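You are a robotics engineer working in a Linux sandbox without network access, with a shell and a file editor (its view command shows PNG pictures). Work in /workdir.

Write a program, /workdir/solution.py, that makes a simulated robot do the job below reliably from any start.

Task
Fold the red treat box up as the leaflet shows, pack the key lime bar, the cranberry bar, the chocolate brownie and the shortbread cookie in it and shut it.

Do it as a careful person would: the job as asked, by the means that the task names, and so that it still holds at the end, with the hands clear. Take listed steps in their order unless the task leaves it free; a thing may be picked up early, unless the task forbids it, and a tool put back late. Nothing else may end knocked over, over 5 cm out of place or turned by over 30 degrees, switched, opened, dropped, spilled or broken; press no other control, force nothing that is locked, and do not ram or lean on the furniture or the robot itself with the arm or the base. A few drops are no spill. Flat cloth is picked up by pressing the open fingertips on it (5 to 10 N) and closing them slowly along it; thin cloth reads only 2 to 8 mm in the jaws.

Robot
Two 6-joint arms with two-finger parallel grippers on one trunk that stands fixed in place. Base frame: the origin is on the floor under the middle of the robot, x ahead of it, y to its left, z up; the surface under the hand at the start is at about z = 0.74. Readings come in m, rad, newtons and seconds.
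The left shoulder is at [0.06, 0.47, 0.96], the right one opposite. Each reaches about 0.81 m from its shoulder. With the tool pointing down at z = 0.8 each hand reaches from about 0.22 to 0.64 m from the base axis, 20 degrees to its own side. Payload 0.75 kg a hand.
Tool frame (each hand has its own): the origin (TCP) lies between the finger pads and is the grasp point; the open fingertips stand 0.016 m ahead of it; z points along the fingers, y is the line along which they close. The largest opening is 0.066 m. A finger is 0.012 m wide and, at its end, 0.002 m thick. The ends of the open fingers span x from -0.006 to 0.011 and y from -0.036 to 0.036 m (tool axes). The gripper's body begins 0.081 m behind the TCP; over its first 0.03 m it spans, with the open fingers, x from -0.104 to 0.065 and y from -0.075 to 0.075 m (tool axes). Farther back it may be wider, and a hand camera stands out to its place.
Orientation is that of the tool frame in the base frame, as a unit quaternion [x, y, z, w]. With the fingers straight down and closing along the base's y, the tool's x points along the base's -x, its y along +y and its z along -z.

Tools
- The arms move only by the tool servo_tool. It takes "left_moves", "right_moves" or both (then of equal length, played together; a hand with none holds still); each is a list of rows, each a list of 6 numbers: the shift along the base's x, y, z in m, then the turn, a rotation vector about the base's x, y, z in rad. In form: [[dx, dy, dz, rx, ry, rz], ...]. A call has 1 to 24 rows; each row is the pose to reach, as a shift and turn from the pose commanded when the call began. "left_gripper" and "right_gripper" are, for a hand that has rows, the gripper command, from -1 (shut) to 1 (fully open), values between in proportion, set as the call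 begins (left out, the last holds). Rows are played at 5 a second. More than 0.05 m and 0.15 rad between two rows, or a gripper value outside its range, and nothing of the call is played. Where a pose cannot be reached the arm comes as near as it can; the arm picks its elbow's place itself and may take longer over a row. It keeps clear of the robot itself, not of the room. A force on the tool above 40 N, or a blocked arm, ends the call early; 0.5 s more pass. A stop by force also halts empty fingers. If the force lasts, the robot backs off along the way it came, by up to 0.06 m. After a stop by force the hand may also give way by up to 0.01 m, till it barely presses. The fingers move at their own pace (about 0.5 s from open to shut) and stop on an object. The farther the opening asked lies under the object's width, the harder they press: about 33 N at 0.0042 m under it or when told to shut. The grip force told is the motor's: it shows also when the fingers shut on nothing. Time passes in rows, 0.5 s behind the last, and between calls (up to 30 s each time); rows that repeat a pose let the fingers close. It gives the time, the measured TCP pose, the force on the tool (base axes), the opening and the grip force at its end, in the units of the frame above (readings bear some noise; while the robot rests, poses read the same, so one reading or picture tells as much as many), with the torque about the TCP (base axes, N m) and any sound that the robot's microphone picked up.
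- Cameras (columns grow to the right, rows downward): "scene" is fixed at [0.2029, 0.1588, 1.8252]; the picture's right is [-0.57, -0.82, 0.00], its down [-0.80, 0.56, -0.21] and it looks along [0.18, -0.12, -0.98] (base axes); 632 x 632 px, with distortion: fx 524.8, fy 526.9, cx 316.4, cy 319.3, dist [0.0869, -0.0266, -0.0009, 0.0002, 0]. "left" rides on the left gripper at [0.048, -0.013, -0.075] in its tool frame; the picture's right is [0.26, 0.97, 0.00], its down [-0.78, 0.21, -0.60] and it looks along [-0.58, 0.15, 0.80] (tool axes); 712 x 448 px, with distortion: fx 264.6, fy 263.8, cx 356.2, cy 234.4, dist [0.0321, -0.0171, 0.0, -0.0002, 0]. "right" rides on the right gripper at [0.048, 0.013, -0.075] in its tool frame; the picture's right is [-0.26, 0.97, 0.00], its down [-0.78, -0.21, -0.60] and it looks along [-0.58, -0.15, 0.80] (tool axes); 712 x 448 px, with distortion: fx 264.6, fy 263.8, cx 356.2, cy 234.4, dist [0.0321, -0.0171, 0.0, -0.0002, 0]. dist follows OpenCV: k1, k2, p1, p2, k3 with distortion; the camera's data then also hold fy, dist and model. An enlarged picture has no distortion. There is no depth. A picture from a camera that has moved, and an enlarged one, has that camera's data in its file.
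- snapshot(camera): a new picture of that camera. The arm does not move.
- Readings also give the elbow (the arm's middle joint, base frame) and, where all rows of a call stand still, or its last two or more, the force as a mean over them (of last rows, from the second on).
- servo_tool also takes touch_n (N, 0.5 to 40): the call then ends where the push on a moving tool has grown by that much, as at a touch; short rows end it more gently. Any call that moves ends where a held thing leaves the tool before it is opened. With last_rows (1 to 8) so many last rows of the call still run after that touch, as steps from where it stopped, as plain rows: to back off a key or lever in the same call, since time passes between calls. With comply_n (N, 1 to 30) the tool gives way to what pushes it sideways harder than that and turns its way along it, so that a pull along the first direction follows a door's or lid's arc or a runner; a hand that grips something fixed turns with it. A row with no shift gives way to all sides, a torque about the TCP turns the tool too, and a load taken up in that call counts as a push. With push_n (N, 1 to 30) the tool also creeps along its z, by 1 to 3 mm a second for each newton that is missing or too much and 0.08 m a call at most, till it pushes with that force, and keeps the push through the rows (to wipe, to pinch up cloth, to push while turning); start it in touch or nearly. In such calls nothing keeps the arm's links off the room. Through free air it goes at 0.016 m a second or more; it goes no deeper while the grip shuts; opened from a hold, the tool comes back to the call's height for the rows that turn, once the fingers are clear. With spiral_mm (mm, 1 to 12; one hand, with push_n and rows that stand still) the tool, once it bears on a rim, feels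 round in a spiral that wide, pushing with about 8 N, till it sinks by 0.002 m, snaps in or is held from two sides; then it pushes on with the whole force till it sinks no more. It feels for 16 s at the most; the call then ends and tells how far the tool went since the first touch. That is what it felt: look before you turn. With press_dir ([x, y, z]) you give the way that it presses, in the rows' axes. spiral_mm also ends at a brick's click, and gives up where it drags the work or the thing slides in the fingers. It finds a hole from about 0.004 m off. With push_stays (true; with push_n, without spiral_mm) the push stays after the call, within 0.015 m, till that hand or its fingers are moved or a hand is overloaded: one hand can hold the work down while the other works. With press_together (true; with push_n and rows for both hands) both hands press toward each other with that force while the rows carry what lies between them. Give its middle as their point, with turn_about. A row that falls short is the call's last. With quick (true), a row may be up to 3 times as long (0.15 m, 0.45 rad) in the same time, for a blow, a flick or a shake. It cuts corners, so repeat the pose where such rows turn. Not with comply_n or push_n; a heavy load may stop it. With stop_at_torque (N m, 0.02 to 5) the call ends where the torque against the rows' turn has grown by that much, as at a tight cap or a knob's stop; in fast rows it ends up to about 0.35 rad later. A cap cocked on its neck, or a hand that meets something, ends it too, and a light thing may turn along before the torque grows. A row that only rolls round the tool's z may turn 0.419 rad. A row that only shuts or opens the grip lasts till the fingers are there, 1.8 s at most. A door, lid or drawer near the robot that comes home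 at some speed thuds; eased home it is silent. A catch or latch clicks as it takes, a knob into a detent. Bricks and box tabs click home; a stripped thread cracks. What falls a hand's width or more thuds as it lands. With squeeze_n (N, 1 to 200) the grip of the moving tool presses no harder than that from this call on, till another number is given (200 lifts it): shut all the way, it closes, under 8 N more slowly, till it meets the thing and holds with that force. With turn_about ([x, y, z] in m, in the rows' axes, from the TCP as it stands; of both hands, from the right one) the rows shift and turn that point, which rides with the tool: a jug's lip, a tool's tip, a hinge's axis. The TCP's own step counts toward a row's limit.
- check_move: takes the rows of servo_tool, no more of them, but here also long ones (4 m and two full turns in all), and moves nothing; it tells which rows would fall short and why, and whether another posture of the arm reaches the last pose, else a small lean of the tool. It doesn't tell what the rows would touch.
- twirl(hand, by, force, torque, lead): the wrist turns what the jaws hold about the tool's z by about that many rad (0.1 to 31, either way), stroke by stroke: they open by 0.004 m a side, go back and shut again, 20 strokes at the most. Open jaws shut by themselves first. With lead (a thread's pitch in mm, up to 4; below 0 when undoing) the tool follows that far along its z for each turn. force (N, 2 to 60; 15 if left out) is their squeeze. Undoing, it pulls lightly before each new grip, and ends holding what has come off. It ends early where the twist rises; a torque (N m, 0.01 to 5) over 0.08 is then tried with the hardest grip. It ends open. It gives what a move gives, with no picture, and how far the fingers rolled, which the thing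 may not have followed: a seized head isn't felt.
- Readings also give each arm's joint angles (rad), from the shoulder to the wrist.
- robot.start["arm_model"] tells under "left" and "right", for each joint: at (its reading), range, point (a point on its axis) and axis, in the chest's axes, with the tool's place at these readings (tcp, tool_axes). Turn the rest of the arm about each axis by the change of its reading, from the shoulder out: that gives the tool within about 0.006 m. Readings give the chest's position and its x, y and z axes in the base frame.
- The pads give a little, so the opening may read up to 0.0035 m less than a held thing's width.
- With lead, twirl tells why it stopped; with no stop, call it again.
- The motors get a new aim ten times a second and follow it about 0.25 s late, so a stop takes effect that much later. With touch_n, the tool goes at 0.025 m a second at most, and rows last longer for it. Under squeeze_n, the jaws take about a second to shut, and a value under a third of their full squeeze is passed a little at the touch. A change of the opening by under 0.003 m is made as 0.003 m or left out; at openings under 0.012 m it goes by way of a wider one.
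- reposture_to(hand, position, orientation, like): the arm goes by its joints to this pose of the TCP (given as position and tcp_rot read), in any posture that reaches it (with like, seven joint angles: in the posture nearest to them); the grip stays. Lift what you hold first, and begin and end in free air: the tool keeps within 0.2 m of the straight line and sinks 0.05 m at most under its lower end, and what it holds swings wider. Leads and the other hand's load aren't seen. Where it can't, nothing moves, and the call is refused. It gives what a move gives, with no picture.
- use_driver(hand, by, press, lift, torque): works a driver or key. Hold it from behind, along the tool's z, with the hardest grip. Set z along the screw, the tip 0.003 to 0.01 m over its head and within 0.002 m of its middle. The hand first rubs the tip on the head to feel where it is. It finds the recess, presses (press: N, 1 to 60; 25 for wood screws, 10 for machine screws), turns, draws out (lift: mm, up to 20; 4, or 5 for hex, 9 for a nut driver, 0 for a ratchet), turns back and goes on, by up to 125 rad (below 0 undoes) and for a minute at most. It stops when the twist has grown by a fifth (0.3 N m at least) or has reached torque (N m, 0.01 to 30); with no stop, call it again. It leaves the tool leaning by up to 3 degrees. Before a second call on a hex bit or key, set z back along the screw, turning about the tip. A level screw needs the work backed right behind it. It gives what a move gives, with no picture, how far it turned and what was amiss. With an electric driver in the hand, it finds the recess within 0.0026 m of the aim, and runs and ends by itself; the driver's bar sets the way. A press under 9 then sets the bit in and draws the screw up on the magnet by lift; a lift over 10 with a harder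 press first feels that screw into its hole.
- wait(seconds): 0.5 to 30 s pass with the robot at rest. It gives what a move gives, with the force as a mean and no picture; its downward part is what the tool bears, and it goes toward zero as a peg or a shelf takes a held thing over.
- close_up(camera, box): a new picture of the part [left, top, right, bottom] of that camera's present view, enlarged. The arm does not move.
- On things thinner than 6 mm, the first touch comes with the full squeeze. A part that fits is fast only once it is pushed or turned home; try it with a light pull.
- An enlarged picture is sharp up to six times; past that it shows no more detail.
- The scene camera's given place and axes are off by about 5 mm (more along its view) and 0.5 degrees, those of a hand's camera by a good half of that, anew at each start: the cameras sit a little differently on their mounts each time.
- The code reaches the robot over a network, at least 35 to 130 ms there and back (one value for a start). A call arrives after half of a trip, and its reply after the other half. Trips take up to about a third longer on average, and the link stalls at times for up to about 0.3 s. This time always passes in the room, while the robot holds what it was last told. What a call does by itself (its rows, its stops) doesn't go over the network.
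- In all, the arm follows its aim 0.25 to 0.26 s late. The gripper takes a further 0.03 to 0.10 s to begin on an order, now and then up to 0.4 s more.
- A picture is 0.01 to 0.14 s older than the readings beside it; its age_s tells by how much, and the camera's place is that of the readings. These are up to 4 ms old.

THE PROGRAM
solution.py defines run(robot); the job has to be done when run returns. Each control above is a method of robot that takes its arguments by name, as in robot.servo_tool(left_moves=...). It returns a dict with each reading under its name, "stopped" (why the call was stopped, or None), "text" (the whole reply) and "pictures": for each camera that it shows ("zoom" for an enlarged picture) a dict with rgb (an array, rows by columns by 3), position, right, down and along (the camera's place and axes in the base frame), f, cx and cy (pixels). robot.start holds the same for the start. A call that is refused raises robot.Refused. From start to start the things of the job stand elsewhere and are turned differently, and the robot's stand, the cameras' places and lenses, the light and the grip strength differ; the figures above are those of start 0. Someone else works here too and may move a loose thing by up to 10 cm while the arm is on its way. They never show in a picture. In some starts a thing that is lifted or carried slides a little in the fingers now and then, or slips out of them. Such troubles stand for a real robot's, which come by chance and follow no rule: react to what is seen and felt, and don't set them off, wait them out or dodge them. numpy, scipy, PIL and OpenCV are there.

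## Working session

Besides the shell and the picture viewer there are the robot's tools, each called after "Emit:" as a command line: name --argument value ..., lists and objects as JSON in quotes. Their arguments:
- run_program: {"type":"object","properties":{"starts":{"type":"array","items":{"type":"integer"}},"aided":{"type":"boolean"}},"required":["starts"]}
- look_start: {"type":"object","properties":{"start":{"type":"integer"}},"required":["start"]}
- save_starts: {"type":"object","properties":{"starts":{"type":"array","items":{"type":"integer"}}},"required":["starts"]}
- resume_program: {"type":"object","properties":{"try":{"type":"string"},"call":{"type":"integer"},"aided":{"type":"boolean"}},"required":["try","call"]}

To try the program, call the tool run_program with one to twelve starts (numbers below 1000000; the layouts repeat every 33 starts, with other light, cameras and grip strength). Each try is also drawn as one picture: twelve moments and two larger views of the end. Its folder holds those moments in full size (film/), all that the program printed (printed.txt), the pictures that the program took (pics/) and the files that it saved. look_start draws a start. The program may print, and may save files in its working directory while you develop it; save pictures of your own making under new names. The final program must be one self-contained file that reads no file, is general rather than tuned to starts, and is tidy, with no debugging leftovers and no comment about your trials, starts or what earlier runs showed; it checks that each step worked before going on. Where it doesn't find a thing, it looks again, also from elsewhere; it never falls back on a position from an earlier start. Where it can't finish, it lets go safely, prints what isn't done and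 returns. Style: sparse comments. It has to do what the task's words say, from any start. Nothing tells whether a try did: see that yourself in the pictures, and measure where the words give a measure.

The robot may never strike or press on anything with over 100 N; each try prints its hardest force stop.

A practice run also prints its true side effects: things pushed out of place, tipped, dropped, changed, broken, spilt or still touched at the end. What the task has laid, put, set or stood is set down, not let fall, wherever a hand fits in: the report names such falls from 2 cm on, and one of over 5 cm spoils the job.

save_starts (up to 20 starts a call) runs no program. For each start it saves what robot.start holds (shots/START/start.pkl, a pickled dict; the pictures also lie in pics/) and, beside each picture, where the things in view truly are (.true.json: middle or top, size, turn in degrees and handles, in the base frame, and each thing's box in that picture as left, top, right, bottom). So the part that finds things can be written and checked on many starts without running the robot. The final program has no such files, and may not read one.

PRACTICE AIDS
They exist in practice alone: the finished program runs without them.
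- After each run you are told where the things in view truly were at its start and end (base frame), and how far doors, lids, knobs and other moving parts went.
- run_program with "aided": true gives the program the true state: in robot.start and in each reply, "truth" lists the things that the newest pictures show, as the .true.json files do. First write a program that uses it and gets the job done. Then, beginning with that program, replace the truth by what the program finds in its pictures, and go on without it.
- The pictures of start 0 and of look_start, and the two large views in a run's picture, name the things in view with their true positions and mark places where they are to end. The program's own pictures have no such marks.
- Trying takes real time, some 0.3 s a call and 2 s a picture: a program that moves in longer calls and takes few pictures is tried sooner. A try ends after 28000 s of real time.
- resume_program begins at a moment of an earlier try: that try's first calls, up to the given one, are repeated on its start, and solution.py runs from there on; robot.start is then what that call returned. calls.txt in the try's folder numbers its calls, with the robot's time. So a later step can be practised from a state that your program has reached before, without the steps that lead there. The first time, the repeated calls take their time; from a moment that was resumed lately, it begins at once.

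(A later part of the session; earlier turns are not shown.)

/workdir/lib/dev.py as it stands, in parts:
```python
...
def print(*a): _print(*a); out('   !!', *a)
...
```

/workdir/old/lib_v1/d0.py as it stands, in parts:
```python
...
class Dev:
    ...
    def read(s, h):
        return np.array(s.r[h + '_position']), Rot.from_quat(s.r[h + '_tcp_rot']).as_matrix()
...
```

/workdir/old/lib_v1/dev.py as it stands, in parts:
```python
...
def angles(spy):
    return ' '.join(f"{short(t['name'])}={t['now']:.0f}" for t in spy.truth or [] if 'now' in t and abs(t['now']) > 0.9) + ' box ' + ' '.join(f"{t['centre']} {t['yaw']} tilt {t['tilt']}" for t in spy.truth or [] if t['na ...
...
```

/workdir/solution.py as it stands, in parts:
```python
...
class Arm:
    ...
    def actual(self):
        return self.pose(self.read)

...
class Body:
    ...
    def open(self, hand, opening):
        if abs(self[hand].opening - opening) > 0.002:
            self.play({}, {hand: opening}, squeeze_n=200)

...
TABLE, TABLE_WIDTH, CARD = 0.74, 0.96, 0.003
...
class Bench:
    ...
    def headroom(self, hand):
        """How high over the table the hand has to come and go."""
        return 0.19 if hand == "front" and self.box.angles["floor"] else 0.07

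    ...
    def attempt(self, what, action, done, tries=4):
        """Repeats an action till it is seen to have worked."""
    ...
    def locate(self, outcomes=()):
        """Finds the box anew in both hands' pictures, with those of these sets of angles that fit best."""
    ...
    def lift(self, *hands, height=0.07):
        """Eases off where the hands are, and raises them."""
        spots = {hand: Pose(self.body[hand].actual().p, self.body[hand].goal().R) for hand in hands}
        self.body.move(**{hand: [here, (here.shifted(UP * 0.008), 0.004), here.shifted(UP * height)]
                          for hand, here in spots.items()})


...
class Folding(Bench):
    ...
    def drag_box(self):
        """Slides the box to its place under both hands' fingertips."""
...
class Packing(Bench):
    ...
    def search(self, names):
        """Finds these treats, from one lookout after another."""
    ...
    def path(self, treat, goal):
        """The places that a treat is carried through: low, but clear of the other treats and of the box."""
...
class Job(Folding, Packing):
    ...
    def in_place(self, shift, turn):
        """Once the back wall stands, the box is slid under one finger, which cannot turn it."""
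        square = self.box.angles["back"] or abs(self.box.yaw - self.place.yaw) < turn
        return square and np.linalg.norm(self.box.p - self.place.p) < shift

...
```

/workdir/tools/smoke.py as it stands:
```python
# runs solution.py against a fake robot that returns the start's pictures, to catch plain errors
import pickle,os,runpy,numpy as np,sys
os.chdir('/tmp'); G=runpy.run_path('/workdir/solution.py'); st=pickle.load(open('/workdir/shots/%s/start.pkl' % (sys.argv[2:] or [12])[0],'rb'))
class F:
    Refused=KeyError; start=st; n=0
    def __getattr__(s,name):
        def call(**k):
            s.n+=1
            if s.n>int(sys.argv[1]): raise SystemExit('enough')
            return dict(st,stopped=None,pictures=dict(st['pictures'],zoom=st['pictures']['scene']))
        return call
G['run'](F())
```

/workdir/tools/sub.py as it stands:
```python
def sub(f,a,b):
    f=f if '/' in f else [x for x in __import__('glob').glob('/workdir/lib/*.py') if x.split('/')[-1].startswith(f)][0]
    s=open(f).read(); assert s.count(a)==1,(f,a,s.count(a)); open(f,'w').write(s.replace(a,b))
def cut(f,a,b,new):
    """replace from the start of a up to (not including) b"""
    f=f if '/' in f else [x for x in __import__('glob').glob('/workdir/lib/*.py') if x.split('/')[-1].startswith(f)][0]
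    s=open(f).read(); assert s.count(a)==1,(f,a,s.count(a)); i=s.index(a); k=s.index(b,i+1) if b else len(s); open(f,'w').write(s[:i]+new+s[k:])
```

View /workdir/view/s78.png

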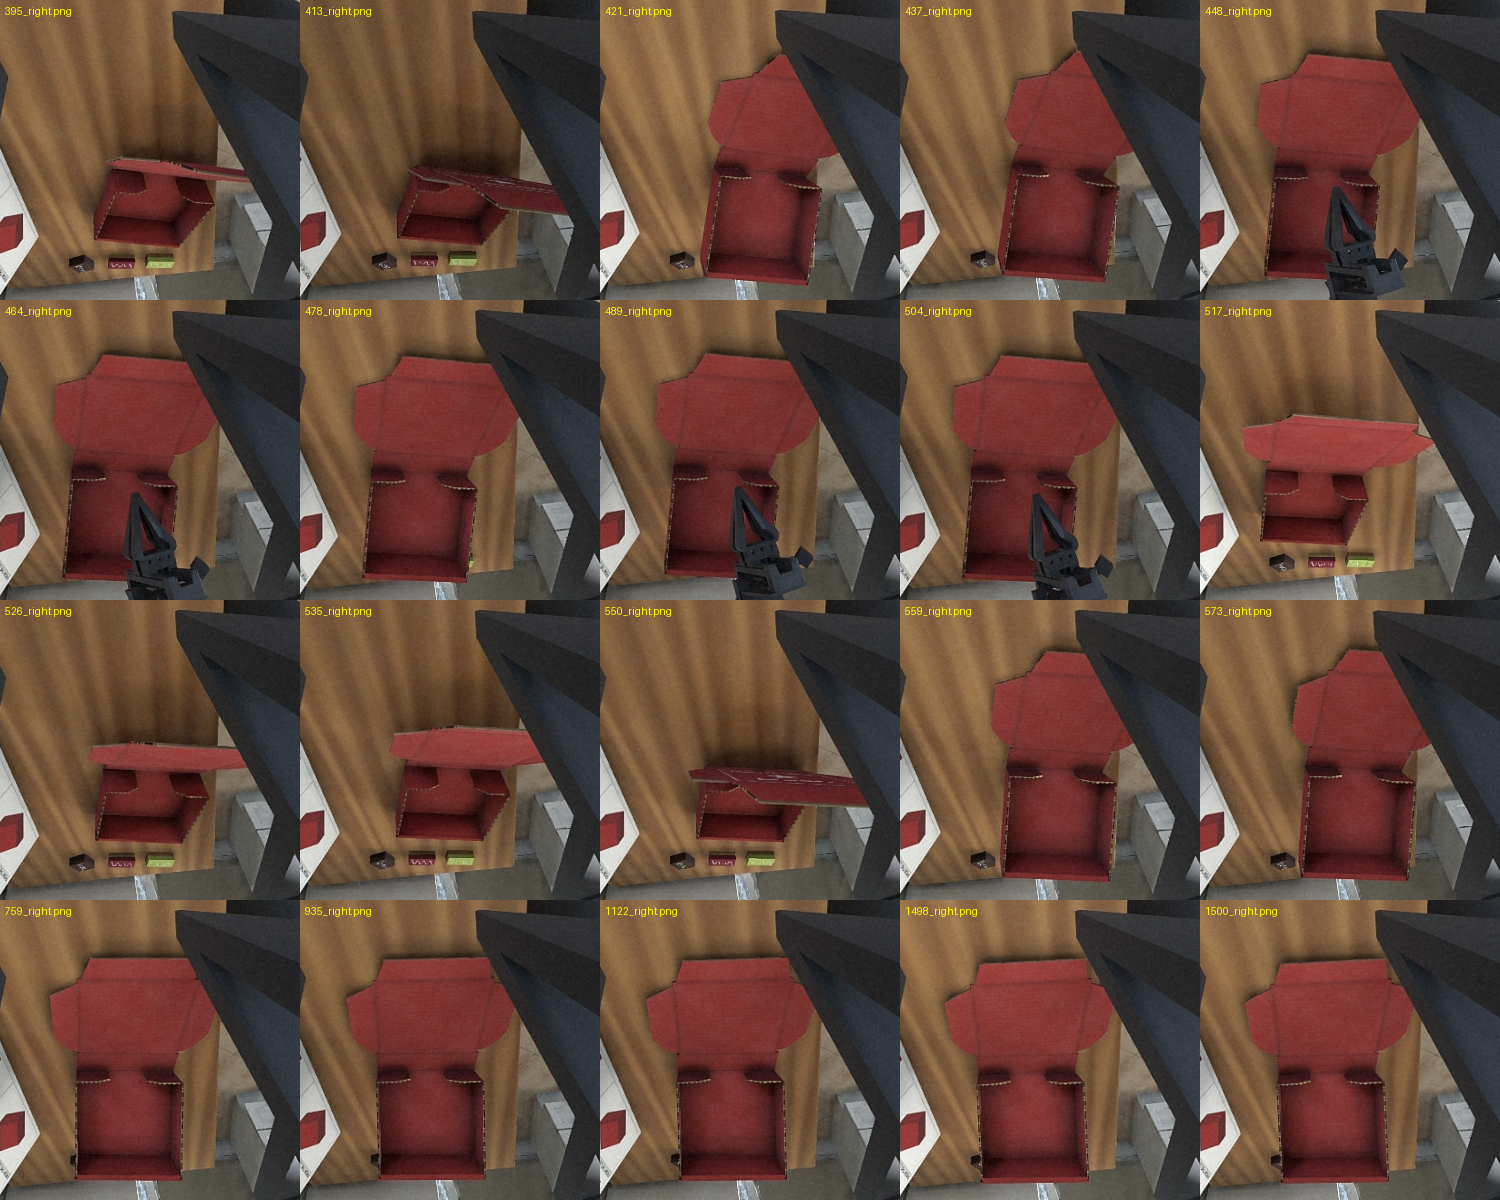

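```bash
cd /workdir && python3 - <<'EOF'
import sys
sys.path.insert(0,'tools')
from sub import sub
sub('c_', '''                    if arm.actual().p[2] < TABLE + self.headroom(hand) - 0.01:
                        self.lift(hand, height=self.headroom(hand))
''', '''                    short = TABLE + self.headroom(hand) - arm.actual().p[2]
                    if short > 0.01:
                        self.lift(hand, height=max(short, 0.07))
''')
sub('f_', '''            self.attempt("slide the box into place", lambda _: self.drag_box(),
                         lambda: self.locate() or self.in_place(0.015, 0.07), 8)
''', '''            try:
                self.attempt("slide the box into place", lambda _: self.drag_box(),
                             lambda: self.locate() or self.in_place(0.015, 0.07), 3 if self.box.angles["floor"] else 8)
            except Trouble:
                # A box that will not slide is worked on where it lies, if that is near enough.
                if not self.in_place(0.04, 0.25):
                    raise
''')
import re,glob
for f in sorted(glob.glob('runs/07[34]_*/dev.txt')+glob.glob('runs/068_*/dev.txt')):
    L=open(f).read().split('[ck fold_front')[0].splitlines(); last={}; tr={}; n=sum('FOLD THE EARS' in l for l in L); k=0; seq=[]
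    for l in L:
        if 'box(' in l: tr=dict(re.findall(r'(\w+)=(-?\d+)',l))
        m=re.search(r'seam (nbe|fbe) (\d+) ([\d.]+)',l)
        if m and float(m[3])>0.9: seq.append(f"{m[1][0]}{m[2]}/{tr.get(m[1],'?')}")
    print(f.split('/')[1],' '.join(seq))
EOF
./mk; awk 'length>120' solution.py
```

```text
068_start128 f90/? n94/?
068_start161 f92/? n94/?
068_start53 f90/? n94/?
068_start54 f92/? n94/?
068_start55 f90/? n94/?
068_start56 f90/? n92/?
068_start57 f90/? n92/?
068_start59 f92/? n92/?
068_start60 f88/? n94/?
068_start61 f88/? n94/?
068_start89 f90/? n92/?
068_start95 f92/? n96/?
073_start10 f92/? n94/?
073_start11 f88/? n92/?
073_start14 f88/? n92/?
073_start16 f88/? n90/?
073_start19 f90/? n92/?
073_start2 f90/? n90/?
073_start23 f90/? n94/?
073_start26 f92/? n92/?
073_start29 f90/? n94/?
073_start62 f90/? n94/?
073_start7 f90/? n94/?
073_start8 f88/? n92/?
074_start1 f92/? n94/?
074_start10 f90/? n94/?
074_start17 f90/? n92/?
074_start20 f90/? n94/?
074_start22 f90/? n94/?
074_start23 f90/? n94/?
074_start25 f92/? n92/?
074_start29 f90/? n94/?
074_start4 f90/? n92/?
074_start62 f90/? n94/?
074_start7 f90/? n92/?
074_start9 f90/? n90/?
```

```bash
cd /workdir && python3 - <<'EOF'
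import sys
sys.path.insert(0,'tools')
from sub import sub
sub('f_', '{-1: 169, 1: 165}, 88)', '{-1: 169, 1: 165}, 90)')
EOF
./mk; sed -n 70,110p tools/dry3.py | cut -c1-260; python3 tools/smoke.py 30; (timeout 150 python3 tools/dry3.py 12 2>&1 | tail -22 > /tmp/d12.txt) & (timeout 150 python3 tools/dry3.py 29 2>&1 | tail -30 > /tmp/d29.txt) ; wait; cut -c1-220 /tmp/d12.txt /tmp/d29.txt; diff old/solution_075.py solution.py
```

```text
                note('leaflet',(0.60+0.55*(A[:,2]-0.74)-A[:,0]).min(),tag); note('lim',np.minimum(q-a.range[:,0],a.range[:,1]-q).min()/1000*57.3,tag)
                B_=np.vstack([A,fore+[0,0.03,0]]); note('shelf',np.maximum((0.47 if REV else 0.41)-B_[:,0],(0.385 if REV else j.edge if DYN else 0.44)-B_[:,1]).min(),tag+str(B_[np.maximum(0.47-B_[:,0],0.385-B_[:,1]).argmin()].round(2))+str(p.round(2))); low=A[
                if 'dry' not in o: note('q4',abs(q[4])/1000*57.3,tag); prev=rows[h][min(i,len(rows[h])-1)-1][0] if 0<i else a.aim; note('-dq',-abs(q-prev).max()*57.3/1000,tag)
        (A,fa),(B,fb)=V['front'],V['rear']; tb=cKDTree(B)
        note('hands',min(tb.query(A)[0].min(),tb.query(fa)[0].min()-0.035,cKDTree(A).query(fb)[0].min()-0.035),tag)
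    if 'dry' not in o: return play0(b,rows,grip,**o)
anchor0=Body.anchor
def anchor(b,h,q):
    a=b[h]; play(b,{h:[(a.aim+(q-a.aim)*t,np.zeros(3)) for t in np.linspace(0,1,20)[1:]]},dry=True); anchor0(b,h,q)
Body.anchor=anchor; Body.play=play
lim=dict(table=25,box=15,leaflet=-150,q4=15,lim=8,platform=20,hands=30,fingers=12,shelf=40 if REV else 15); lim['-dq']=-17
for s in sys.argv[2:] or ('get_ready','fold_sides','fold_ears','fold_front','fold_back','fold_lid','pack','shut'):
    M.clear(); t0=f.t
    if s=='tray': j.survey(); j.box=j.place.folded({n:90 for n in NAMES if 'side' in n or n.endswith(' ear') or n in('front','top','inner')}); os.environ.get('AT') and setattr(j,'box',(lambda x,y,a:Box(j.place.at(x,y),rot(UP*np.radians(a))@j.place.R,j.box.angl
    if s=='fold': j.box.angles|={n:90 for n in NAMES if n!='floor'}|dict(back=48,lid=0,flap=66); continue
    try: getattr(j,s)()
    except Trouble as e: print('TROUBLE',e)
    print(S,s,f'{f.t-t0:.0f}s',' '.join(f"{k}={v*1000:.0f}[{i}]" for k,(v,i) in M.items() if v*1000<lim[k]))
edge 0.4850000000000009
   move front key [0.406 0.33 ] [0.41 0.37] (180, 0, 0) 8
   move front cra [0.508 0.322] [0.51 0.35] (180, 0, 0) -90
12 get_ready 139s shelf=-5[move_treat<move_treat[0.46 0.38 0.91][0.41 0.37 0.77]] q4=15[lift<drag_box]
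12 fold_sides 119s 
12 fold_ears 100s 
12 fold_front 138s hands=28[lift<seat_tabs]
12 fold_back 57s 
12 fold_lid 191s box=1[rock<rock] hands=29[overfold<fold]
   move front key [0.41 0.37] [0.455 0.112] (0, 0, 0) -74
   move front cra [0.51 0.35] [0.379 0.112] (0, 0, 0) -75
   move front cho [0.603 0.339] [0.451 0.042] (180, 8, 0) -18
   move rear sho [ 0.582 -0.338] [0.383 0.043] (300, 15, 0) 9
12 pack 96s shelf=-5[approach<move_treat[0.46 0.38 0.98][0.41 0.37 0.84]]
12 shut 47s box=-3[tuck_flap<action] fingers=1[hover<rest]
edge 0.3800000000000009
   drawn key lime bar [0.56 0.35] [0.55 0.27]
   move rear key [0.555 0.266] [0.38  0.037] (0, 10, 0) -89
   move front key [0.38  0.037] [ 0.55 -0.32] (180, 10, 0) -73
   drawn cranberry bar [0.72 0.18] [0.63 0.23]
   move rear cra [0.627 0.233] [0.38  0.037] (0, 0, 14) -10
   move front cra [0.38  0.037] [ 0.38 -0.37] (180, 10, 0) -73
   move rear cho [0.313 0.301] [0.38  0.037] (270, 0, 0) 35
   move front cho [0.38  0.037] [ 0.36 -0.46] (90, 10, 0) 2
29 get_ready 274s lim=7[move_treat<move_treat] shelf=28[approach<draw_nearer[0.53 0.36 0.96][0.52 0.32 0.86]] q4=15[move_treat<move_treat]
29 fold_sides 119s 
29 fold_ears 100s 
29 fold_front 138s hands=28[lift<seat_tabs]
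29 fold_back 57s shelf=23[lift_lid<action[0.45 0.36 1.12][0.42 0.2  0.97]]
29 fold_lid 196s box=1[rock<rock] shelf=29[approach<hook[0.45 0.36 1.01][0.42 0.22 0.84]] hands=29[overfold<fold]
   move front key [ 0.55 -0.32] [ 0.455 -0.112] (0, 8, 0) 73
   move front cra [ 0.38 -0.37] [ 0.379 -0.112] (0, 0, 0) 73
   move front cho [ 0.36 -0.46] [ 0.451 -0.042] (90, 8, 0) -2
   move front sho [ 0.519 -0.442] [ 0.383 -0.043] (210, 0, 0) 5
29 pack 91s 
29 shut 52s box=-10[tuck_flap<action] fingers=1[hover<rest]
182,183c182,185
<         options = [q for q in options if np.all(q > self.range[:, 0] + 0.05) and np.all(q < self.range[:, 1] - 0.05)
<                    and (near is None or abs(q - near).max() < 0.9)]
---
>         low, high = (self.range + [0.05, -0.05]).T
>         # On its way, the arm may come down right to the shoulder's stop.
>         high[1] += 0 if near is None else 0.06
>         options = [q for q in options if np.all((low < q) & (q < high)) and (near is None or abs(q - near).max() < 0.9)]
902,903c904,906
<                     if arm.actual().p[2] < TABLE + self.headroom(hand) - 0.01:
<                         self.lift(hand, height=self.headroom(hand))
---
>                     short = TABLE + self.headroom(hand) - arm.actual().p[2]
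>                     if short > 0.01:
>                         self.lift(hand, height=max(short, 0.07))
1491c1494
<         """How often a treat was not seen where it should be from over such a grasp."""
---
>         """How often no look at the treat was to be had from over such a grasp."""
1561c1564,1568
<         self.approach(hand, grasp, 0.066, 0.08)
---
>         try:
>             self.approach(hand, grasp, 0.066, 0.08)
>         except Trouble:
>             self.blind.append(grasp)
>             raise
1652,1656c1659,1666
<         for slant in product((0, 15, 30, 40), (0, -90 * arm.sense)):
<             start, end = (touching(p + UP * TALL, leaning(arm, p, np.interp(reach(p), [0.56, 0.72], [8, 48]), *slant))
<                           for p in (treat.p + unit(inward) * 0.008, treat.p + inward))
<             q = arm.solve(start)
<             if q is not None and not self.intrusion(hand, q):
---
>         # At arm's length the hand leans flatter, makes do with the treat's near edge and has less angle to spare.
>         options = [(0.008, 0.05, 48, slant) for slant in product((0, 15, 30, 40), (0, -90 * arm.sense))]
>         options += [(*row, ()) for row in np.linspace((0.008, 0.05, 53), (treat.width / 2 - 0.005, 0.005, 58), 8)]
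>         for short, spare, tilt, slant in options:
>             start, end = (touching(p + UP * TALL, leaning(arm, p, np.interp(reach(p), [0.56, 0.72], [8, tilt]), *slant))
>                           for p in (treat.p + unit(inward) * short, treat.p + inward))
>             q = arm.solve(start, arm.solve(start.shifted(UP * 0.035)))
>             if q is not None and q[1] < arm.range[1, 1] - spare and not self.intrusion(hand, q):
1660c1670
<         self.approach(hand, start, 0, 0.025)
---
>         self.approach(hand, start, 0, 0.035)
1777,1778c1787,1793
<             self.attempt("slide the box into place", lambda _: self.drag_box(),
<                          lambda: self.locate() or self.in_place(0.015, 0.07), 8)
---
>             try:
>                 self.attempt("slide the box into place", lambda _: self.drag_box(),
>                              lambda: self.locate() or self.in_place(0.015, 0.07), 3 if self.box.angles["floor"] else 8)
>             except Trouble:
>                 # A box that will not slide is worked on where it lies, if that is near enough.
>                 if not self.in_place(0.04, 0.25):
>                     raise
1838c1853,1854
<         for hand, end, pin_at, over, least in (("front", -1, 50, 152, 78), ("rear", 1, -108, 165, 88)):
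---
>         for hand, end, pin_at, over, least in (("front", -1, 50, {-1: 152, 1: 152}, 78),
>                                                ("rear", 1, -108, {-1: 169, 1: 165}, 90)):
1845,1846c1861,1862
<                         self.fold_ear(hand, side, end, self.box.angles[name], over + count * 2)
<                         self.box.angles[name] = over * 0.6
---
>                         self.fold_ear(hand, side, end, self.box.angles[name], min(over[side] + count * 2, 173))
>                         self.box.angles[name] = over[side] * 0.6
enough
```

```bash
cd /workdir && ./mk && cp solution.py old/solution_076.py && cp -r lib old/lib_076
```

```text
(no output)
```

Emit:
run_program --starts '[104,120,111,64,65,67,68,72,75,83]'

```text
start 104: the program ran to its end; ended at 963 s after 537 calls; force stops 0; side effects: none; picture: runs/076_start104/film.png
truly, at the start (base frame, m): red treat box middle [0.442, 0.072, 0.741], turned 177.0 degrees; key lime bar middle [0.377, 0.325, 0.749], turned -108.0 degrees; red treat box inside top [0.442, 0.071, 0.743], turned 177.0 degrees; cranberry bar middle [0.671, 0.222, 0.749], turned 104.0 degrees; chocolate brownie middle [0.644, 0.376, 0.749], turned -14.0 degrees; shortbread cookie middle [0.515, -0.324, 0.749], turned -33.0 degrees; red treat box right front ear middle [0.337, 0.185, 0.741], turned to -0.0 degrees (shut 90.0, open 0.0); red treat box inner wall middle [0.45, 0.232, 0.741], turned to 0.0 degrees (shut 90.0, open 0.0); red treat box right back ear middle [0.326, -0.027, 0.741], turned to 0.0 degrees (shut 90.0, open 0.0); red treat box wall top middle [0.449, 0.205, 0.741], turned to -0.0 degrees (shut 90.0, open 0.0); red treat box front wall middle [0.448, 0.178,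 0.741], turned to -0.0 degrees (shut 90.0, open 0.0); red treat box right lid wing middle [0.331, -0.132, 0.741], turned to 0.0 degrees (shut 90.0, open 0.0); red treat box back wall middle [0.436, -0.033, 0.741], turned to -0.0 degrees (shut 90.0, open 0.0); red treat box lid middle [0.431, -0.134, 0.741], turned to 0.0 degrees (shut 90.0, open 0.0); red treat box right side middle [0.331, 0.078, 0.741], turned to 0.0 degrees (shut 90.0, open 0.0); red treat box left front ear middle [0.558, 0.174, 0.741], turned to -0.0 degrees (shut 90.0, open 0.0)
truly, at the end (base frame, m): red treat box middle [0.43, 0.072, 0.785], turned 177.0 degrees; key lime bar middle [0.33, 0.364, 0.749], turned -21.0 degrees; red treat box inside top [0.43, 0.069, 0.785], turned 177.0 degrees; cranberry bar middle [0.671, 0.222, 0.749], turned 104.0 degrees; chocolate brownie middle [0.644, 0.376, 0.749], turned -14.0 degrees; shortbread cookie middle [0.515, -0.324, 0.749], turned -33.0 degrees; red treat box right front ear middle [0.376, 0.129, 0.847], turned to 89.6 degrees (shut 90.0, open 0.0); red treat box front wall middle [0.433, 0.128, 0.848], turned to 89.4 degrees (shut 90.0, open 0.0); red treat box wall top middle [0.432, 0.113, 0.867], turned to 94.5 degrees (shut 90.0, open 0.0); red treat box inner wall middle [0.433, 0.122, 0.844], turned to 84.7 degrees (shut 90.0, open 0.0); red treat box left front ear middle [0.49, 0.122, 0.846], turned to 89.6 degrees (shut 90.0, open 0.0); red treat box lid flap middle [0.412, -0.217, 0.746], turned to 14.6 degrees (shut 90.0, open 0.0); red treat box right side middle [0.343, 0.064, 0.805], turned to 89.8 degrees (shut 90.0, open 0.0); red treat box left lid wing middle [0.512, -0.131, 0.756], turned to 49.1 degrees (shut 90.0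, open 0.0); red treat box lid middle [0.418, -0.122, 0.742], turned to -0.3 degrees (shut 90.0, open 0.0); red treat box right lid wing middle [0.318, -0.119, 0.742], turned to 0.7 degrees (shut 90.0, open 0.0)
truly, parts that move: red treat box right front ear turns from 90 (shut) to 0 (open) degrees: -0 at the start, -45.3 to 152 on the way, 89.6 at the end; red treat box inner wall turns from 90 (shut) to 0 (open) degrees: 0 at the start, 0 to 110.6 on the way, 84.7 at the end; red treat box right back ear turns from 90 (shut) to 0 (open) degrees: 0 at the start, -45.3 to 156.8 on the way, 90.1 at the end; red treat box wall top turns from 90 (shut) to 0 (open) degrees: -0 at the start, -2 to 98.6 on the way, 94.5 at the end; red treat box front wall turns from 90 (shut) to 0 (open) degrees: -0 at the start, -0.5 to 90.7 on the way, 89.4 at the end; red treat box right lid wing turns from 90 (shut) to 0 (open) degrees: 0 at the start, 0 to 0.7 on the way, 0.7 at the end; red treat box back wall turns from 90 (shut) to 0 (open) degrees: -0 at the start, -1.1 to 39.6 on the way, 32.1 at the end; red treat box lid turns from 90 (shut) to 0 (open) degrees: 0 at the start, -0.9 to 13.8 on the way, -0.3 at the end
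Stopped: could not prise up the far wing. Not done: fold the lid's wings and flap, pack the treats, shut the box.

start 120: the program ran to its end; ended at 1122 s after 607 calls; force stops 1, the hardest at 40 N; side effects: none; picture: runs/076_start120/film.png
truly, at the start (base frame, m): red treat box middle [0.445, 0.084, 0.741], turned -171.0 degrees; key lime bar middle [0.472, 0.388, 0.749], turned -11.0 degrees; red treat box inside top [0.445, 0.082, 0.743], turned -171.0 degrees; cranberry bar middle [0.586, 0.421, 0.749], turned -168.0 degrees; chocolate brownie middle [0.705, 0.269, 0.749], turned -99.0 degrees; shortbread cookie middle [0.501, -0.311, 0.749], turned -157.0 degrees; red treat box right back ear middle [0.351, -0.036, 0.741], turned to 0.0 degrees (shut 90.0, open 0.0); red treat box right lid wing middle [0.376, -0.138, 0.741], turned to 0.0 degrees (shut 90.0, open 0.0); red treat box back wall middle [0.46, -0.021, 0.741], turned to -0.0 degrees (shut 90.0, open 0.0); red treat box right side middle [0.335, 0.068, 0.741], turned to 0.0 degrees (shut 90.0, open 0.0); red treat box inner wall middle [0.421, 0.242, 0.741], turned to 0.0 degrees (shut 90.0, open 0.0); red treat box lid middle [0.475, -0.12, 0.741], turned to 0.0 degrees (shut 90.0, open 0.0); red treat box wall top middle [0.425, 0.216, 0.741], turned to -0.0 degrees (shut 90.0, open 0.0); red treat box front wall middle [0.429, 0.189, 0.741], turned to -0.0 degrees (shut 90.0, open 0.0); red treat box right front ear middle [0.319, 0.174, 0.741], turned to -0.0 degrees (shut 90.0, open 0.0); red treat box lid flap middle [0.49, -0.215, 0.741], turned to 0.0 degrees (shut 90.0, open 0.0)
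truly, at the end (base frame, m): red treat box middle [0.419, 0.092, 0.741], turned -179.0 degrees; red treat box inside top [0.419, 0.09, 0.743], turned -179.0 degrees; cranberry bar middle [0.381, 0.119, 0.752], turned -89.0 degrees; chocolate brownie middle [0.454, 0.047, 0.752], turned -89.0 degrees; shortbread cookie middle [0.384, 0.045, 0.752], turned -159.0 degrees; red treat box wall top middle [0.418, 0.17, 0.789], turned to 94.7 degrees (shut 90.0, open 0.0); red treat box front wall middle [0.418, 0.173, 0.766], turned to 89.4 degrees (shut 90.0, open 0.0); red treat box inner wall middle [0.418, 0.166, 0.765], turned to 84.4 degrees (shut 90.0, open 0.0); red treat box right front ear middle [0.36, 0.169, 0.766], turned to 89.6 degrees (shut 90.0, open 0.0); red treat box lid flap middle [0.418, 0.162, 0.767], turned to 86.0 degrees (shut 90.0, open 0.0); red treat box left front ear middle [0.475, 0.171, 0.765], turned to 89.6 degrees (shut 90.0, open 0.0); red treat box lid middle [0.419, 0.085, 0.788], turned to 93.7 degrees (shut 90.0, open 0.0); red treat box right lid wing middle [0.338, 0.086, 0.769], turned to 92.3 degrees (shut 90.0, open 0.0); red treat box right side middle [0.333, 0.09, 0.766], turned to 89.8 degrees (shut 90.0, open 0.0); red treat box left lid wing middle [0.5, 0.089, 0.769], turned to 92.7 degrees (shut 90.0, open 0.0); red treat box left side middle [0.505, 0.093, 0.766], turned to 91.3 degrees (shut 90.0, open 0.0)
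truly, parts that move: red treat box right back ear turns from 90 (shut) to 0 (open) degrees: 0 at the start, -46.9 to 157.9 on the way, 89.4 at the end; red treat box right lid wing turns from 90 (shut) to 0 (open) degrees: 0 at the start, 0 to 156.3 on the way, 92.3 at the end; red treat box back wall turns from 90 (shut) to 0 (open) degrees: -0 at the start, -1 to 90.5 on the way, 87.5 at the end; red treat box right side turns from 90 (shut) to 0 (open) degrees: 0 at the start, 0 to 151.3 on the way, 89.8 at the end; red treat box inner wall turns from 90 (shut) to 0 (open) degrees: 0 at the start, 0 to 103 on the way, 84.4 at the end; red treat box lid turns from 90 (shut) to 0 (open) degrees: 0 at the start, -1 to 93.7 on the way, 93.7 at the end; red treat box wall top turns from 90 (shut) to 0 (open) degrees: -0 at the start, -3.3 to 98.6 on the way, 94.7 at the end; red treat box front wall turns from 90 (shut) to 0 (open) degrees: -0 at the start, -1.4 to 90.7 on the way, 89.4 at the end
prise up the far side: stopped in row 6 (left hand): the force on the tool passed its limit at 40 N (the readings are from after the stop); the commanded pose is now the measured one
pack the shortbread cookie: the shortbread cookie is no longer seen in its place
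The box is folded, packed and shut.

start 111: the program ran to its end; ended at 1026 s after 541 calls; force stops 0; side effects: none; picture: runs/076_start111/film.png
truly, at the start (base frame, m): red treat box middle [0.464, 0.074, 0.741], turned 172.0 degrees; key lime bar middle [0.406, 0.33, 0.749], turned 156.0 degrees; red treat box inside top [0.464, 0.072, 0.743], turned 172.0 degrees; cranberry bar middle [0.508, 0.322, 0.749], turned -105.0 degrees; chocolate brownie middle [0.603, 0.339, 0.749], turned 108.0 degrees; shortbread cookie middle [0.582, -0.338, 0.749], turned 141.0 degrees; red treat box right back ear middle [0.34, -0.014, 0.741], turned to 0.0 degrees (shut 90.0, open 0.0); red treat box right lid wing middle [0.335, -0.119, 0.741], turned to 0.0 degrees (shut 90.0, open 0.0); red treat box right front ear middle [0.37, 0.196, 0.741], turned to -0.0 degrees (shut 90.0, open 0.0); red treat box right side middle [0.355, 0.09, 0.741], turned to 0.0 degrees (shut 90.0, open 0.0); red treat box inner wall middle [0.487, 0.233, 0.741], turned to 0.0 degrees (shut 90.0, open 0.0); red treat box back wall middle [0.449, -0.031, 0.741], turned to -0.0 degrees (shut 90.0, open 0.0); red treat box lid middle [0.435, -0.13, 0.741], turned to 0.0 degrees (shut 90.0, open 0.0); red treat box wall top middle [0.483, 0.206, 0.741], turned to -0.0 degrees (shut 90.0, open 0.0); red treat box front wall middle [0.479, 0.179, 0.741], turned to -0.0 degrees (shut 90.0, open 0.0); red treat box lid flap middle [0.422, -0.225, 0.741], turned to 0.0 degrees (shut 90.0, open 0.0)
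truly, at the end (base frame, m): red treat box middle [0.416, 0.084, 0.741], turned 177.0 degrees; key lime bar middle [0.453, 0.106, 0.752], turned 85.0 degrees; red treat box inside top [0.416, 0.083, 0.743], turned 177.0 degrees; cranberry bar middle [0.378, 0.113, 0.752], turned 86.0 degrees; chocolate brownie middle [0.445, 0.038, 0.752], turned 86.0 degrees; shortbread cookie middle [0.378, 0.045, 0.752], turned 138.0 degrees; red treat box wall top middle [0.421, 0.163, 0.789], turned to 94.7 degrees (shut 90.0, open 0.0); red treat box front wall middle [0.421, 0.166, 0.766], turned to 89.4 degrees (shut 90.0, open 0.0); red treat box right front ear middle [0.363, 0.166, 0.766], turned to 89.6 degrees (shut 90.0, open 0.0); red treat box lid flap middle [0.42, 0.155, 0.77], turned to 87.0 degrees (shut 90.0, open 0.0); red treat box inner wall middle [0.42, 0.159, 0.765], turned to 84.5 degrees (shut 90.0, open 0.0); red treat box left front ear middle [0.477, 0.159, 0.765], turned to 89.6 degrees (shut 90.0, open 0.0); red treat box lid middle [0.416, 0.077, 0.789], turned to 92.6 degrees (shut 90.0, open 0.0); red treat box right lid wing middle [0.335, 0.085, 0.771], turned to 94.5 degrees (shut 90.0, open 0.0); red treat box right side middle [0.33, 0.089, 0.766], turned to 89.8 degrees (shut 90.0, open 0.0); red treat box left lid wing middle [0.496, 0.076, 0.771], turned to 96.7 degrees (shut 90.0, open 0.0)
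truly, parts that move: red treat box right back ear turns from 90 (shut) to 0 (open) degrees: 0 at the start, -43 to 157.3 on the way, 90.3 at the end; red treat box right lid wing turns from 90 (shut) to 0 (open) degrees: 0 at the start, 0 to 159.3 on the way, 94.5 at the end; red treat box right front ear turns from 90 (shut) to 0 (open) degrees: -0 at the start, -43 to 150.8 on the way, 89.6 at the end; red treat box right side turns from 90 (shut) to 0 (open) degrees: 0 at the start, 0 to 150.3 on the way, 89.8 at the end; red treat box inner wall turns from 90 (shut) to 0 (open) degrees: 0 at the start, 0 to 109.4 on the way, 84.5 at the end; red treat box back wall turns from 90 (shut) to 0 (open) degrees: -0 at the start, -1.4 to 90.5 on the way, 87.5 at the end; red treat box lid turns from 90 (shut) to 0 (open) degrees: 0 at the start, -0.9 to 92.6 on the way, 92.6 at the end; red treat box wall top turns from 90 (shut) to 0 (open) degrees: -0 at the start, -3.4 to 98.6 on the way, 94.7 at the end
The box is folded, packed and shut.

start 64: the program ran to its end; ended at 993 s after 526 calls; force stops 0; side effects: none; picture: runs/076_start64/film.png
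truly, at the start (base frame, m): red treat box middle [0.456, 0.08, 0.741], turned 176.0 degrees; key lime bar middle [0.365, 0.328, 0.749], turned -133.0 degrees; red treat box inside top [0.456, 0.078, 0.743], turned 176.0 degrees; cranberry bar middle [0.366, 0.422, 0.749], turned -92.0 degrees; chocolate brownie middle [0.589, 0.309, 0.749], turned -104.0 degrees; shortbread cookie middle [0.488, -0.322, 0.749], turned 116.0 degrees; red treat box right back ear middle [0.338, -0.017, 0.741], turned to 0.0 degrees (shut 90.0, open 0.0); red treat box right side middle [0.346, 0.088, 0.741], turned to 0.0 degrees (shut 90.0, open 0.0); flashlight battery middle [0.546, 0.58, 0.889], turned -90.0 degrees; red treat box right lid wing middle [0.34, -0.121, 0.741], turned to 0.0 degrees (shut 90.0, open 0.0); red treat box inner wall middle [0.468, 0.239, 0.741], turned to 0.0 degrees (shut 90.0, open 0.0); red treat box wall top middle [0.466, 0.212, 0.741], turned to -0.0 degrees (shut 90.0, open 0.0); red treat box back wall middle [0.448, -0.026, 0.741], turned to -0.0 degrees (shut 90.0, open 0.0); red treat box right front ear middle [0.354, 0.195, 0.741], turned to -0.0 degrees (shut 90.0, open 0.0); red treat box front wall middle [0.464, 0.185, 0.741], turned to -0.0 degrees (shut 90.0, open 0.0); red treat box lid middle [0.44, -0.126, 0.741], turned to 0.0 degrees (shut 90.0, open 0.0)
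truly, at the end (base frame, m): red treat box middle [0.439, 0.09, 0.741], turned 180.0 degrees; key lime bar middle [0.475, 0.115, 0.752], turned 90.0 degrees; red treat box inside top [0.439, 0.089, 0.743], turned 180.0 degrees; cranberry bar middle [0.399, 0.113, 0.752], turned -92.0 degrees; chocolate brownie middle [0.47, 0.046, 0.752], turned -91.0 degrees; shortbread cookie middle [0.404, 0.044, 0.752], turned 117.0 degrees; red treat box wall top middle [0.439, 0.169, 0.789], turned to 90.9 degrees (shut 90.0, open 0.0); red treat box right front ear middle [0.381, 0.169, 0.766], turned to 89.6 degrees (shut 90.0, open 0.0); red treat box front wall middle [0.439, 0.172, 0.766], turned to 89.4 degrees (shut 90.0, open 0.0); red treat box inner wall middle [0.439, 0.165, 0.766], turned to 88.3 degrees (shut 90.0, open 0.0); red treat box lid flap middle [0.439, 0.161, 0.769], turned to 86.7 degrees (shut 90.0, open 0.0); red treat box left front ear middle [0.496, 0.169, 0.766], turned to 89.6 degrees (shut 90.0, open 0.0); flashlight battery middle [0.546, 0.58, 0.889], turned -90.0 degrees; red treat box lid middle [0.439, 0.083, 0.789], turned to 92.9 degrees (shut 90.0, open 0.0); red treat box right lid wing middle [0.358, 0.086, 0.77], turned to 93.3 degrees (shut 90.0, open 0.0); red treat box right side middle [0.352, 0.09, 0.766], turned to 89.3 degrees (shut 90.0, open 0.0)
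truly, parts that move: red treat box right back ear turns from 90 (shut) to 0 (open) degrees: 0 at the start, -29.9 to 156.2 on the way, 89.4 at the end; red treat box right side turns from 90 (shut) to 0 (open) degrees: 0 at the start, 0 to 147.2 on the way, 89.3 at the end; red treat box right lid wing turns from 90 (shut) to 0 (open) degrees: 0 at the start, 0 to 161.1 on the way, 93.3 at the end; red treat box inner wall turns from 90 (shut) to 0 (open) degrees: 0 at the start, 0 to 112 on the way, 88.3 at the end; red treat box wall top turns from 90 (shut) to 0 (open) degrees: -0 at the start, -0 to 98.3 on the way, 90.9 at the end; red treat box back wall turns from 90 (shut) to 0 (open) degrees: -0 at the start, -0.9 to 90.5 on the way, 87.5 at the end; red treat box right front ear turns from 90 (shut) to 0 (open) degrees: -0 at the start, -30 to 148.8 on the way, 89.6 at the end; red treat box front wall turns from 90 (shut) to 0 (open) degrees: -0 at the start, -0.3 to 90.6 on the way, 89.4 at the end
The box is folded, packed and shut.

start 65: the program ran to its end; ended at 1025 s after 536 calls; force stops 0; side effects: none; picture: runs/076_start65/film.png
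truly, at the start (base frame, m): red treat box middle [0.481, 0.057, 0.741], turned 171.0 degrees; key lime bar middle [0.368, 0.307, 0.749], turned -124.0 degrees; red treat box inside top [0.481, 0.055, 0.743], turned 171.0 degrees; cranberry bar middle [0.584, 0.31, 0.749], turned -164.0 degrees; chocolate brownie middle [0.457, 0.342, 0.749], turned 149.0 degrees; shortbread cookie middle [0.513, -0.376, 0.749], turned 165.0 degrees; red treat box right back ear middle [0.355, -0.03, 0.741], turned to 0.0 degrees (shut 90.0, open 0.0); red treat box right lid wing middle [0.349, -0.134, 0.741], turned to 0.0 degrees (shut 90.0, open 0.0); red treat box back wall middle [0.464, -0.048, 0.741], turned to -0.0 degrees (shut 90.0, open 0.0); red treat box lid middle [0.448, -0.147, 0.741], turned to 0.0 degrees (shut 90.0, open 0.0); red treat box right side middle [0.372, 0.074, 0.741], turned to 0.0 degrees (shut 90.0, open 0.0); red treat box right front ear middle [0.389, 0.18, 0.741], turned to -0.0 degrees (shut 90.0, open 0.0); red treat box inner wall middle [0.506, 0.215, 0.741], turned to 0.0 degrees (shut 90.0, open 0.0); red treat box wall top middle [0.502, 0.188, 0.741], turned to -0.0 degrees (shut 90.0, open 0.0); red treat box lid flap middle [0.433, -0.242, 0.741], turned to 0.0 degrees (shut 90.0, open 0.0); red treat box front wall middle [0.497, 0.161, 0.741], turned to -0.0 degrees (shut 90.0, open 0.0)
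truly, at the end (base frame, m): red treat box middle [0.417, 0.089, 0.741], turned -177.0 degrees; key lime bar middle [0.451, 0.116, 0.752], turned 92.0 degrees; red treat box inside top [0.417, 0.088, 0.743], turned -177.0 degrees; cranberry bar middle [0.374, 0.119, 0.752], turned -87.0 degrees; chocolate brownie middle [0.45, 0.052, 0.752], turned -178.0 degrees; shortbread cookie middle [0.384, 0.05, 0.752], turned -71.0 degrees; red treat box wall top middle [0.414, 0.168, 0.789], turned to 94.6 degrees (shut 90.0, open 0.0); red treat box front wall middle [0.413, 0.171, 0.766], turned to 89.4 degrees (shut 90.0, open 0.0); red treat box lid flap middle [0.414, 0.16, 0.771], turned to 87.3 degrees (shut 90.0, open 0.0); red treat box inner wall middle [0.414, 0.164, 0.765], turned to 84.5 degrees (shut 90.0, open 0.0); red treat box right front ear middle [0.356, 0.165, 0.766], turned to 89.6 degrees (shut 90.0, open 0.0); red treat box left front ear middle [0.471, 0.17, 0.765], turned to 89.6 degrees (shut 90.0, open 0.0); red treat box lid middle [0.417, 0.082, 0.79], turned to 92.3 degrees (shut 90.0, open 0.0); red treat box right lid wing middle [0.337, 0.082, 0.772], turned to 94.5 degrees (shut 90.0, open 0.0); red treat box right side middle [0.331, 0.086, 0.766], turned to 89.8 degrees (shut 90.0, open 0.0); red treat box left lid wing middle [0.498, 0.089, 0.772], turned to 93.9 degrees (shut 90.0, open 0.0)
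truly, parts that move: red treat box right back ear turns from 90 (shut) to 0 (open) degrees: 0 at the start, -35.7 to 154.6 on the way, 89.7 at the end; red treat box right lid wing turns from 90 (shut) to 0 (open) degrees: 0 at the start, 0 to 159.6 on the way, 94.5 at the end; red treat box back wall turns from 90 (shut) to 0 (open) degrees: -0 at the start, -1.4 to 90.5 on the way, 87.4 at the end; red treat box lid turns from 90 (shut) to 0 (open) degrees: 0 at the start, -1 to 92.3 on the way, 92.3 at the end; red treat box right side turns from 90 (shut) to 0 (open) degrees: 0 at the start, 0 to 148.5 on the way, 89.8 at the end; red treat box right front ear turns from 90 (shut) to 0 (open) degrees: -0 at the start, -35.7 to 151.7 on the way, 89.6 at the end; red treat box inner wall turns from 90 (shut) to 0 (open) degrees: 0 at the start, 0 to 111.1 on the way, 84.5 at the end; red treat box wall top turns from 90 (shut) to 0 (open) degrees: -0 at the start, -0 to 98.7 on the way, 94.6 at the end
The box is folded, packed and shut.

start 67: the program ran to its end; ended at 1056 s after 555 calls; force stops 0; side effects: none; picture: runs/076_start67/film.png
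truly, at the start (base frame, m): red treat box middle [0.482, 0.099, 0.741], turned 173.0 degrees; key lime bar middle [0.757, 0.31, 0.749], turned -116.0 degrees; red treat box inside top [0.481, 0.097, 0.743], turned 173.0 degrees; cranberry bar middle [0.415, 0.388, 0.749], turned 131.0 degrees; chocolate brownie middle [0.583, 0.403, 0.749], turned -86.0 degrees; shortbread cookie middle [0.547, -0.317, 0.749], turned 112.0 degrees; red treat box right back ear middle [0.359, 0.008, 0.741], turned to 0.0 degrees (shut 90.0, open 0.0); red treat box right lid wing middle [0.357, -0.097, 0.741], turned to 0.0 degrees (shut 90.0, open 0.0); red treat box back wall middle [0.469, -0.006, 0.741], turned to -0.0 degrees (shut 90.0, open 0.0); red treat box right side middle [0.372, 0.112, 0.741], turned to 0.0 degrees (shut 90.0, open 0.0); red treat box lid middle [0.457, -0.106, 0.741], turned to 0.0 degrees (shut 90.0, open 0.0); red treat box inner wall middle [0.501, 0.258, 0.741], turned to 0.0 degrees (shut 90.0, open 0.0); red treat box wall top middle [0.497, 0.231, 0.741], turned to -0.0 degrees (shut 90.0, open 0.0); red treat box right front ear middle [0.385, 0.219, 0.741], turned to -0.0 degrees (shut 90.0, open 0.0); flashlight battery middle [0.545, 0.661, 0.889], turned -90.0 degrees; red treat box front wall middle [0.494, 0.204, 0.741], turned to -0.0 degrees (shut 90.0, open 0.0)
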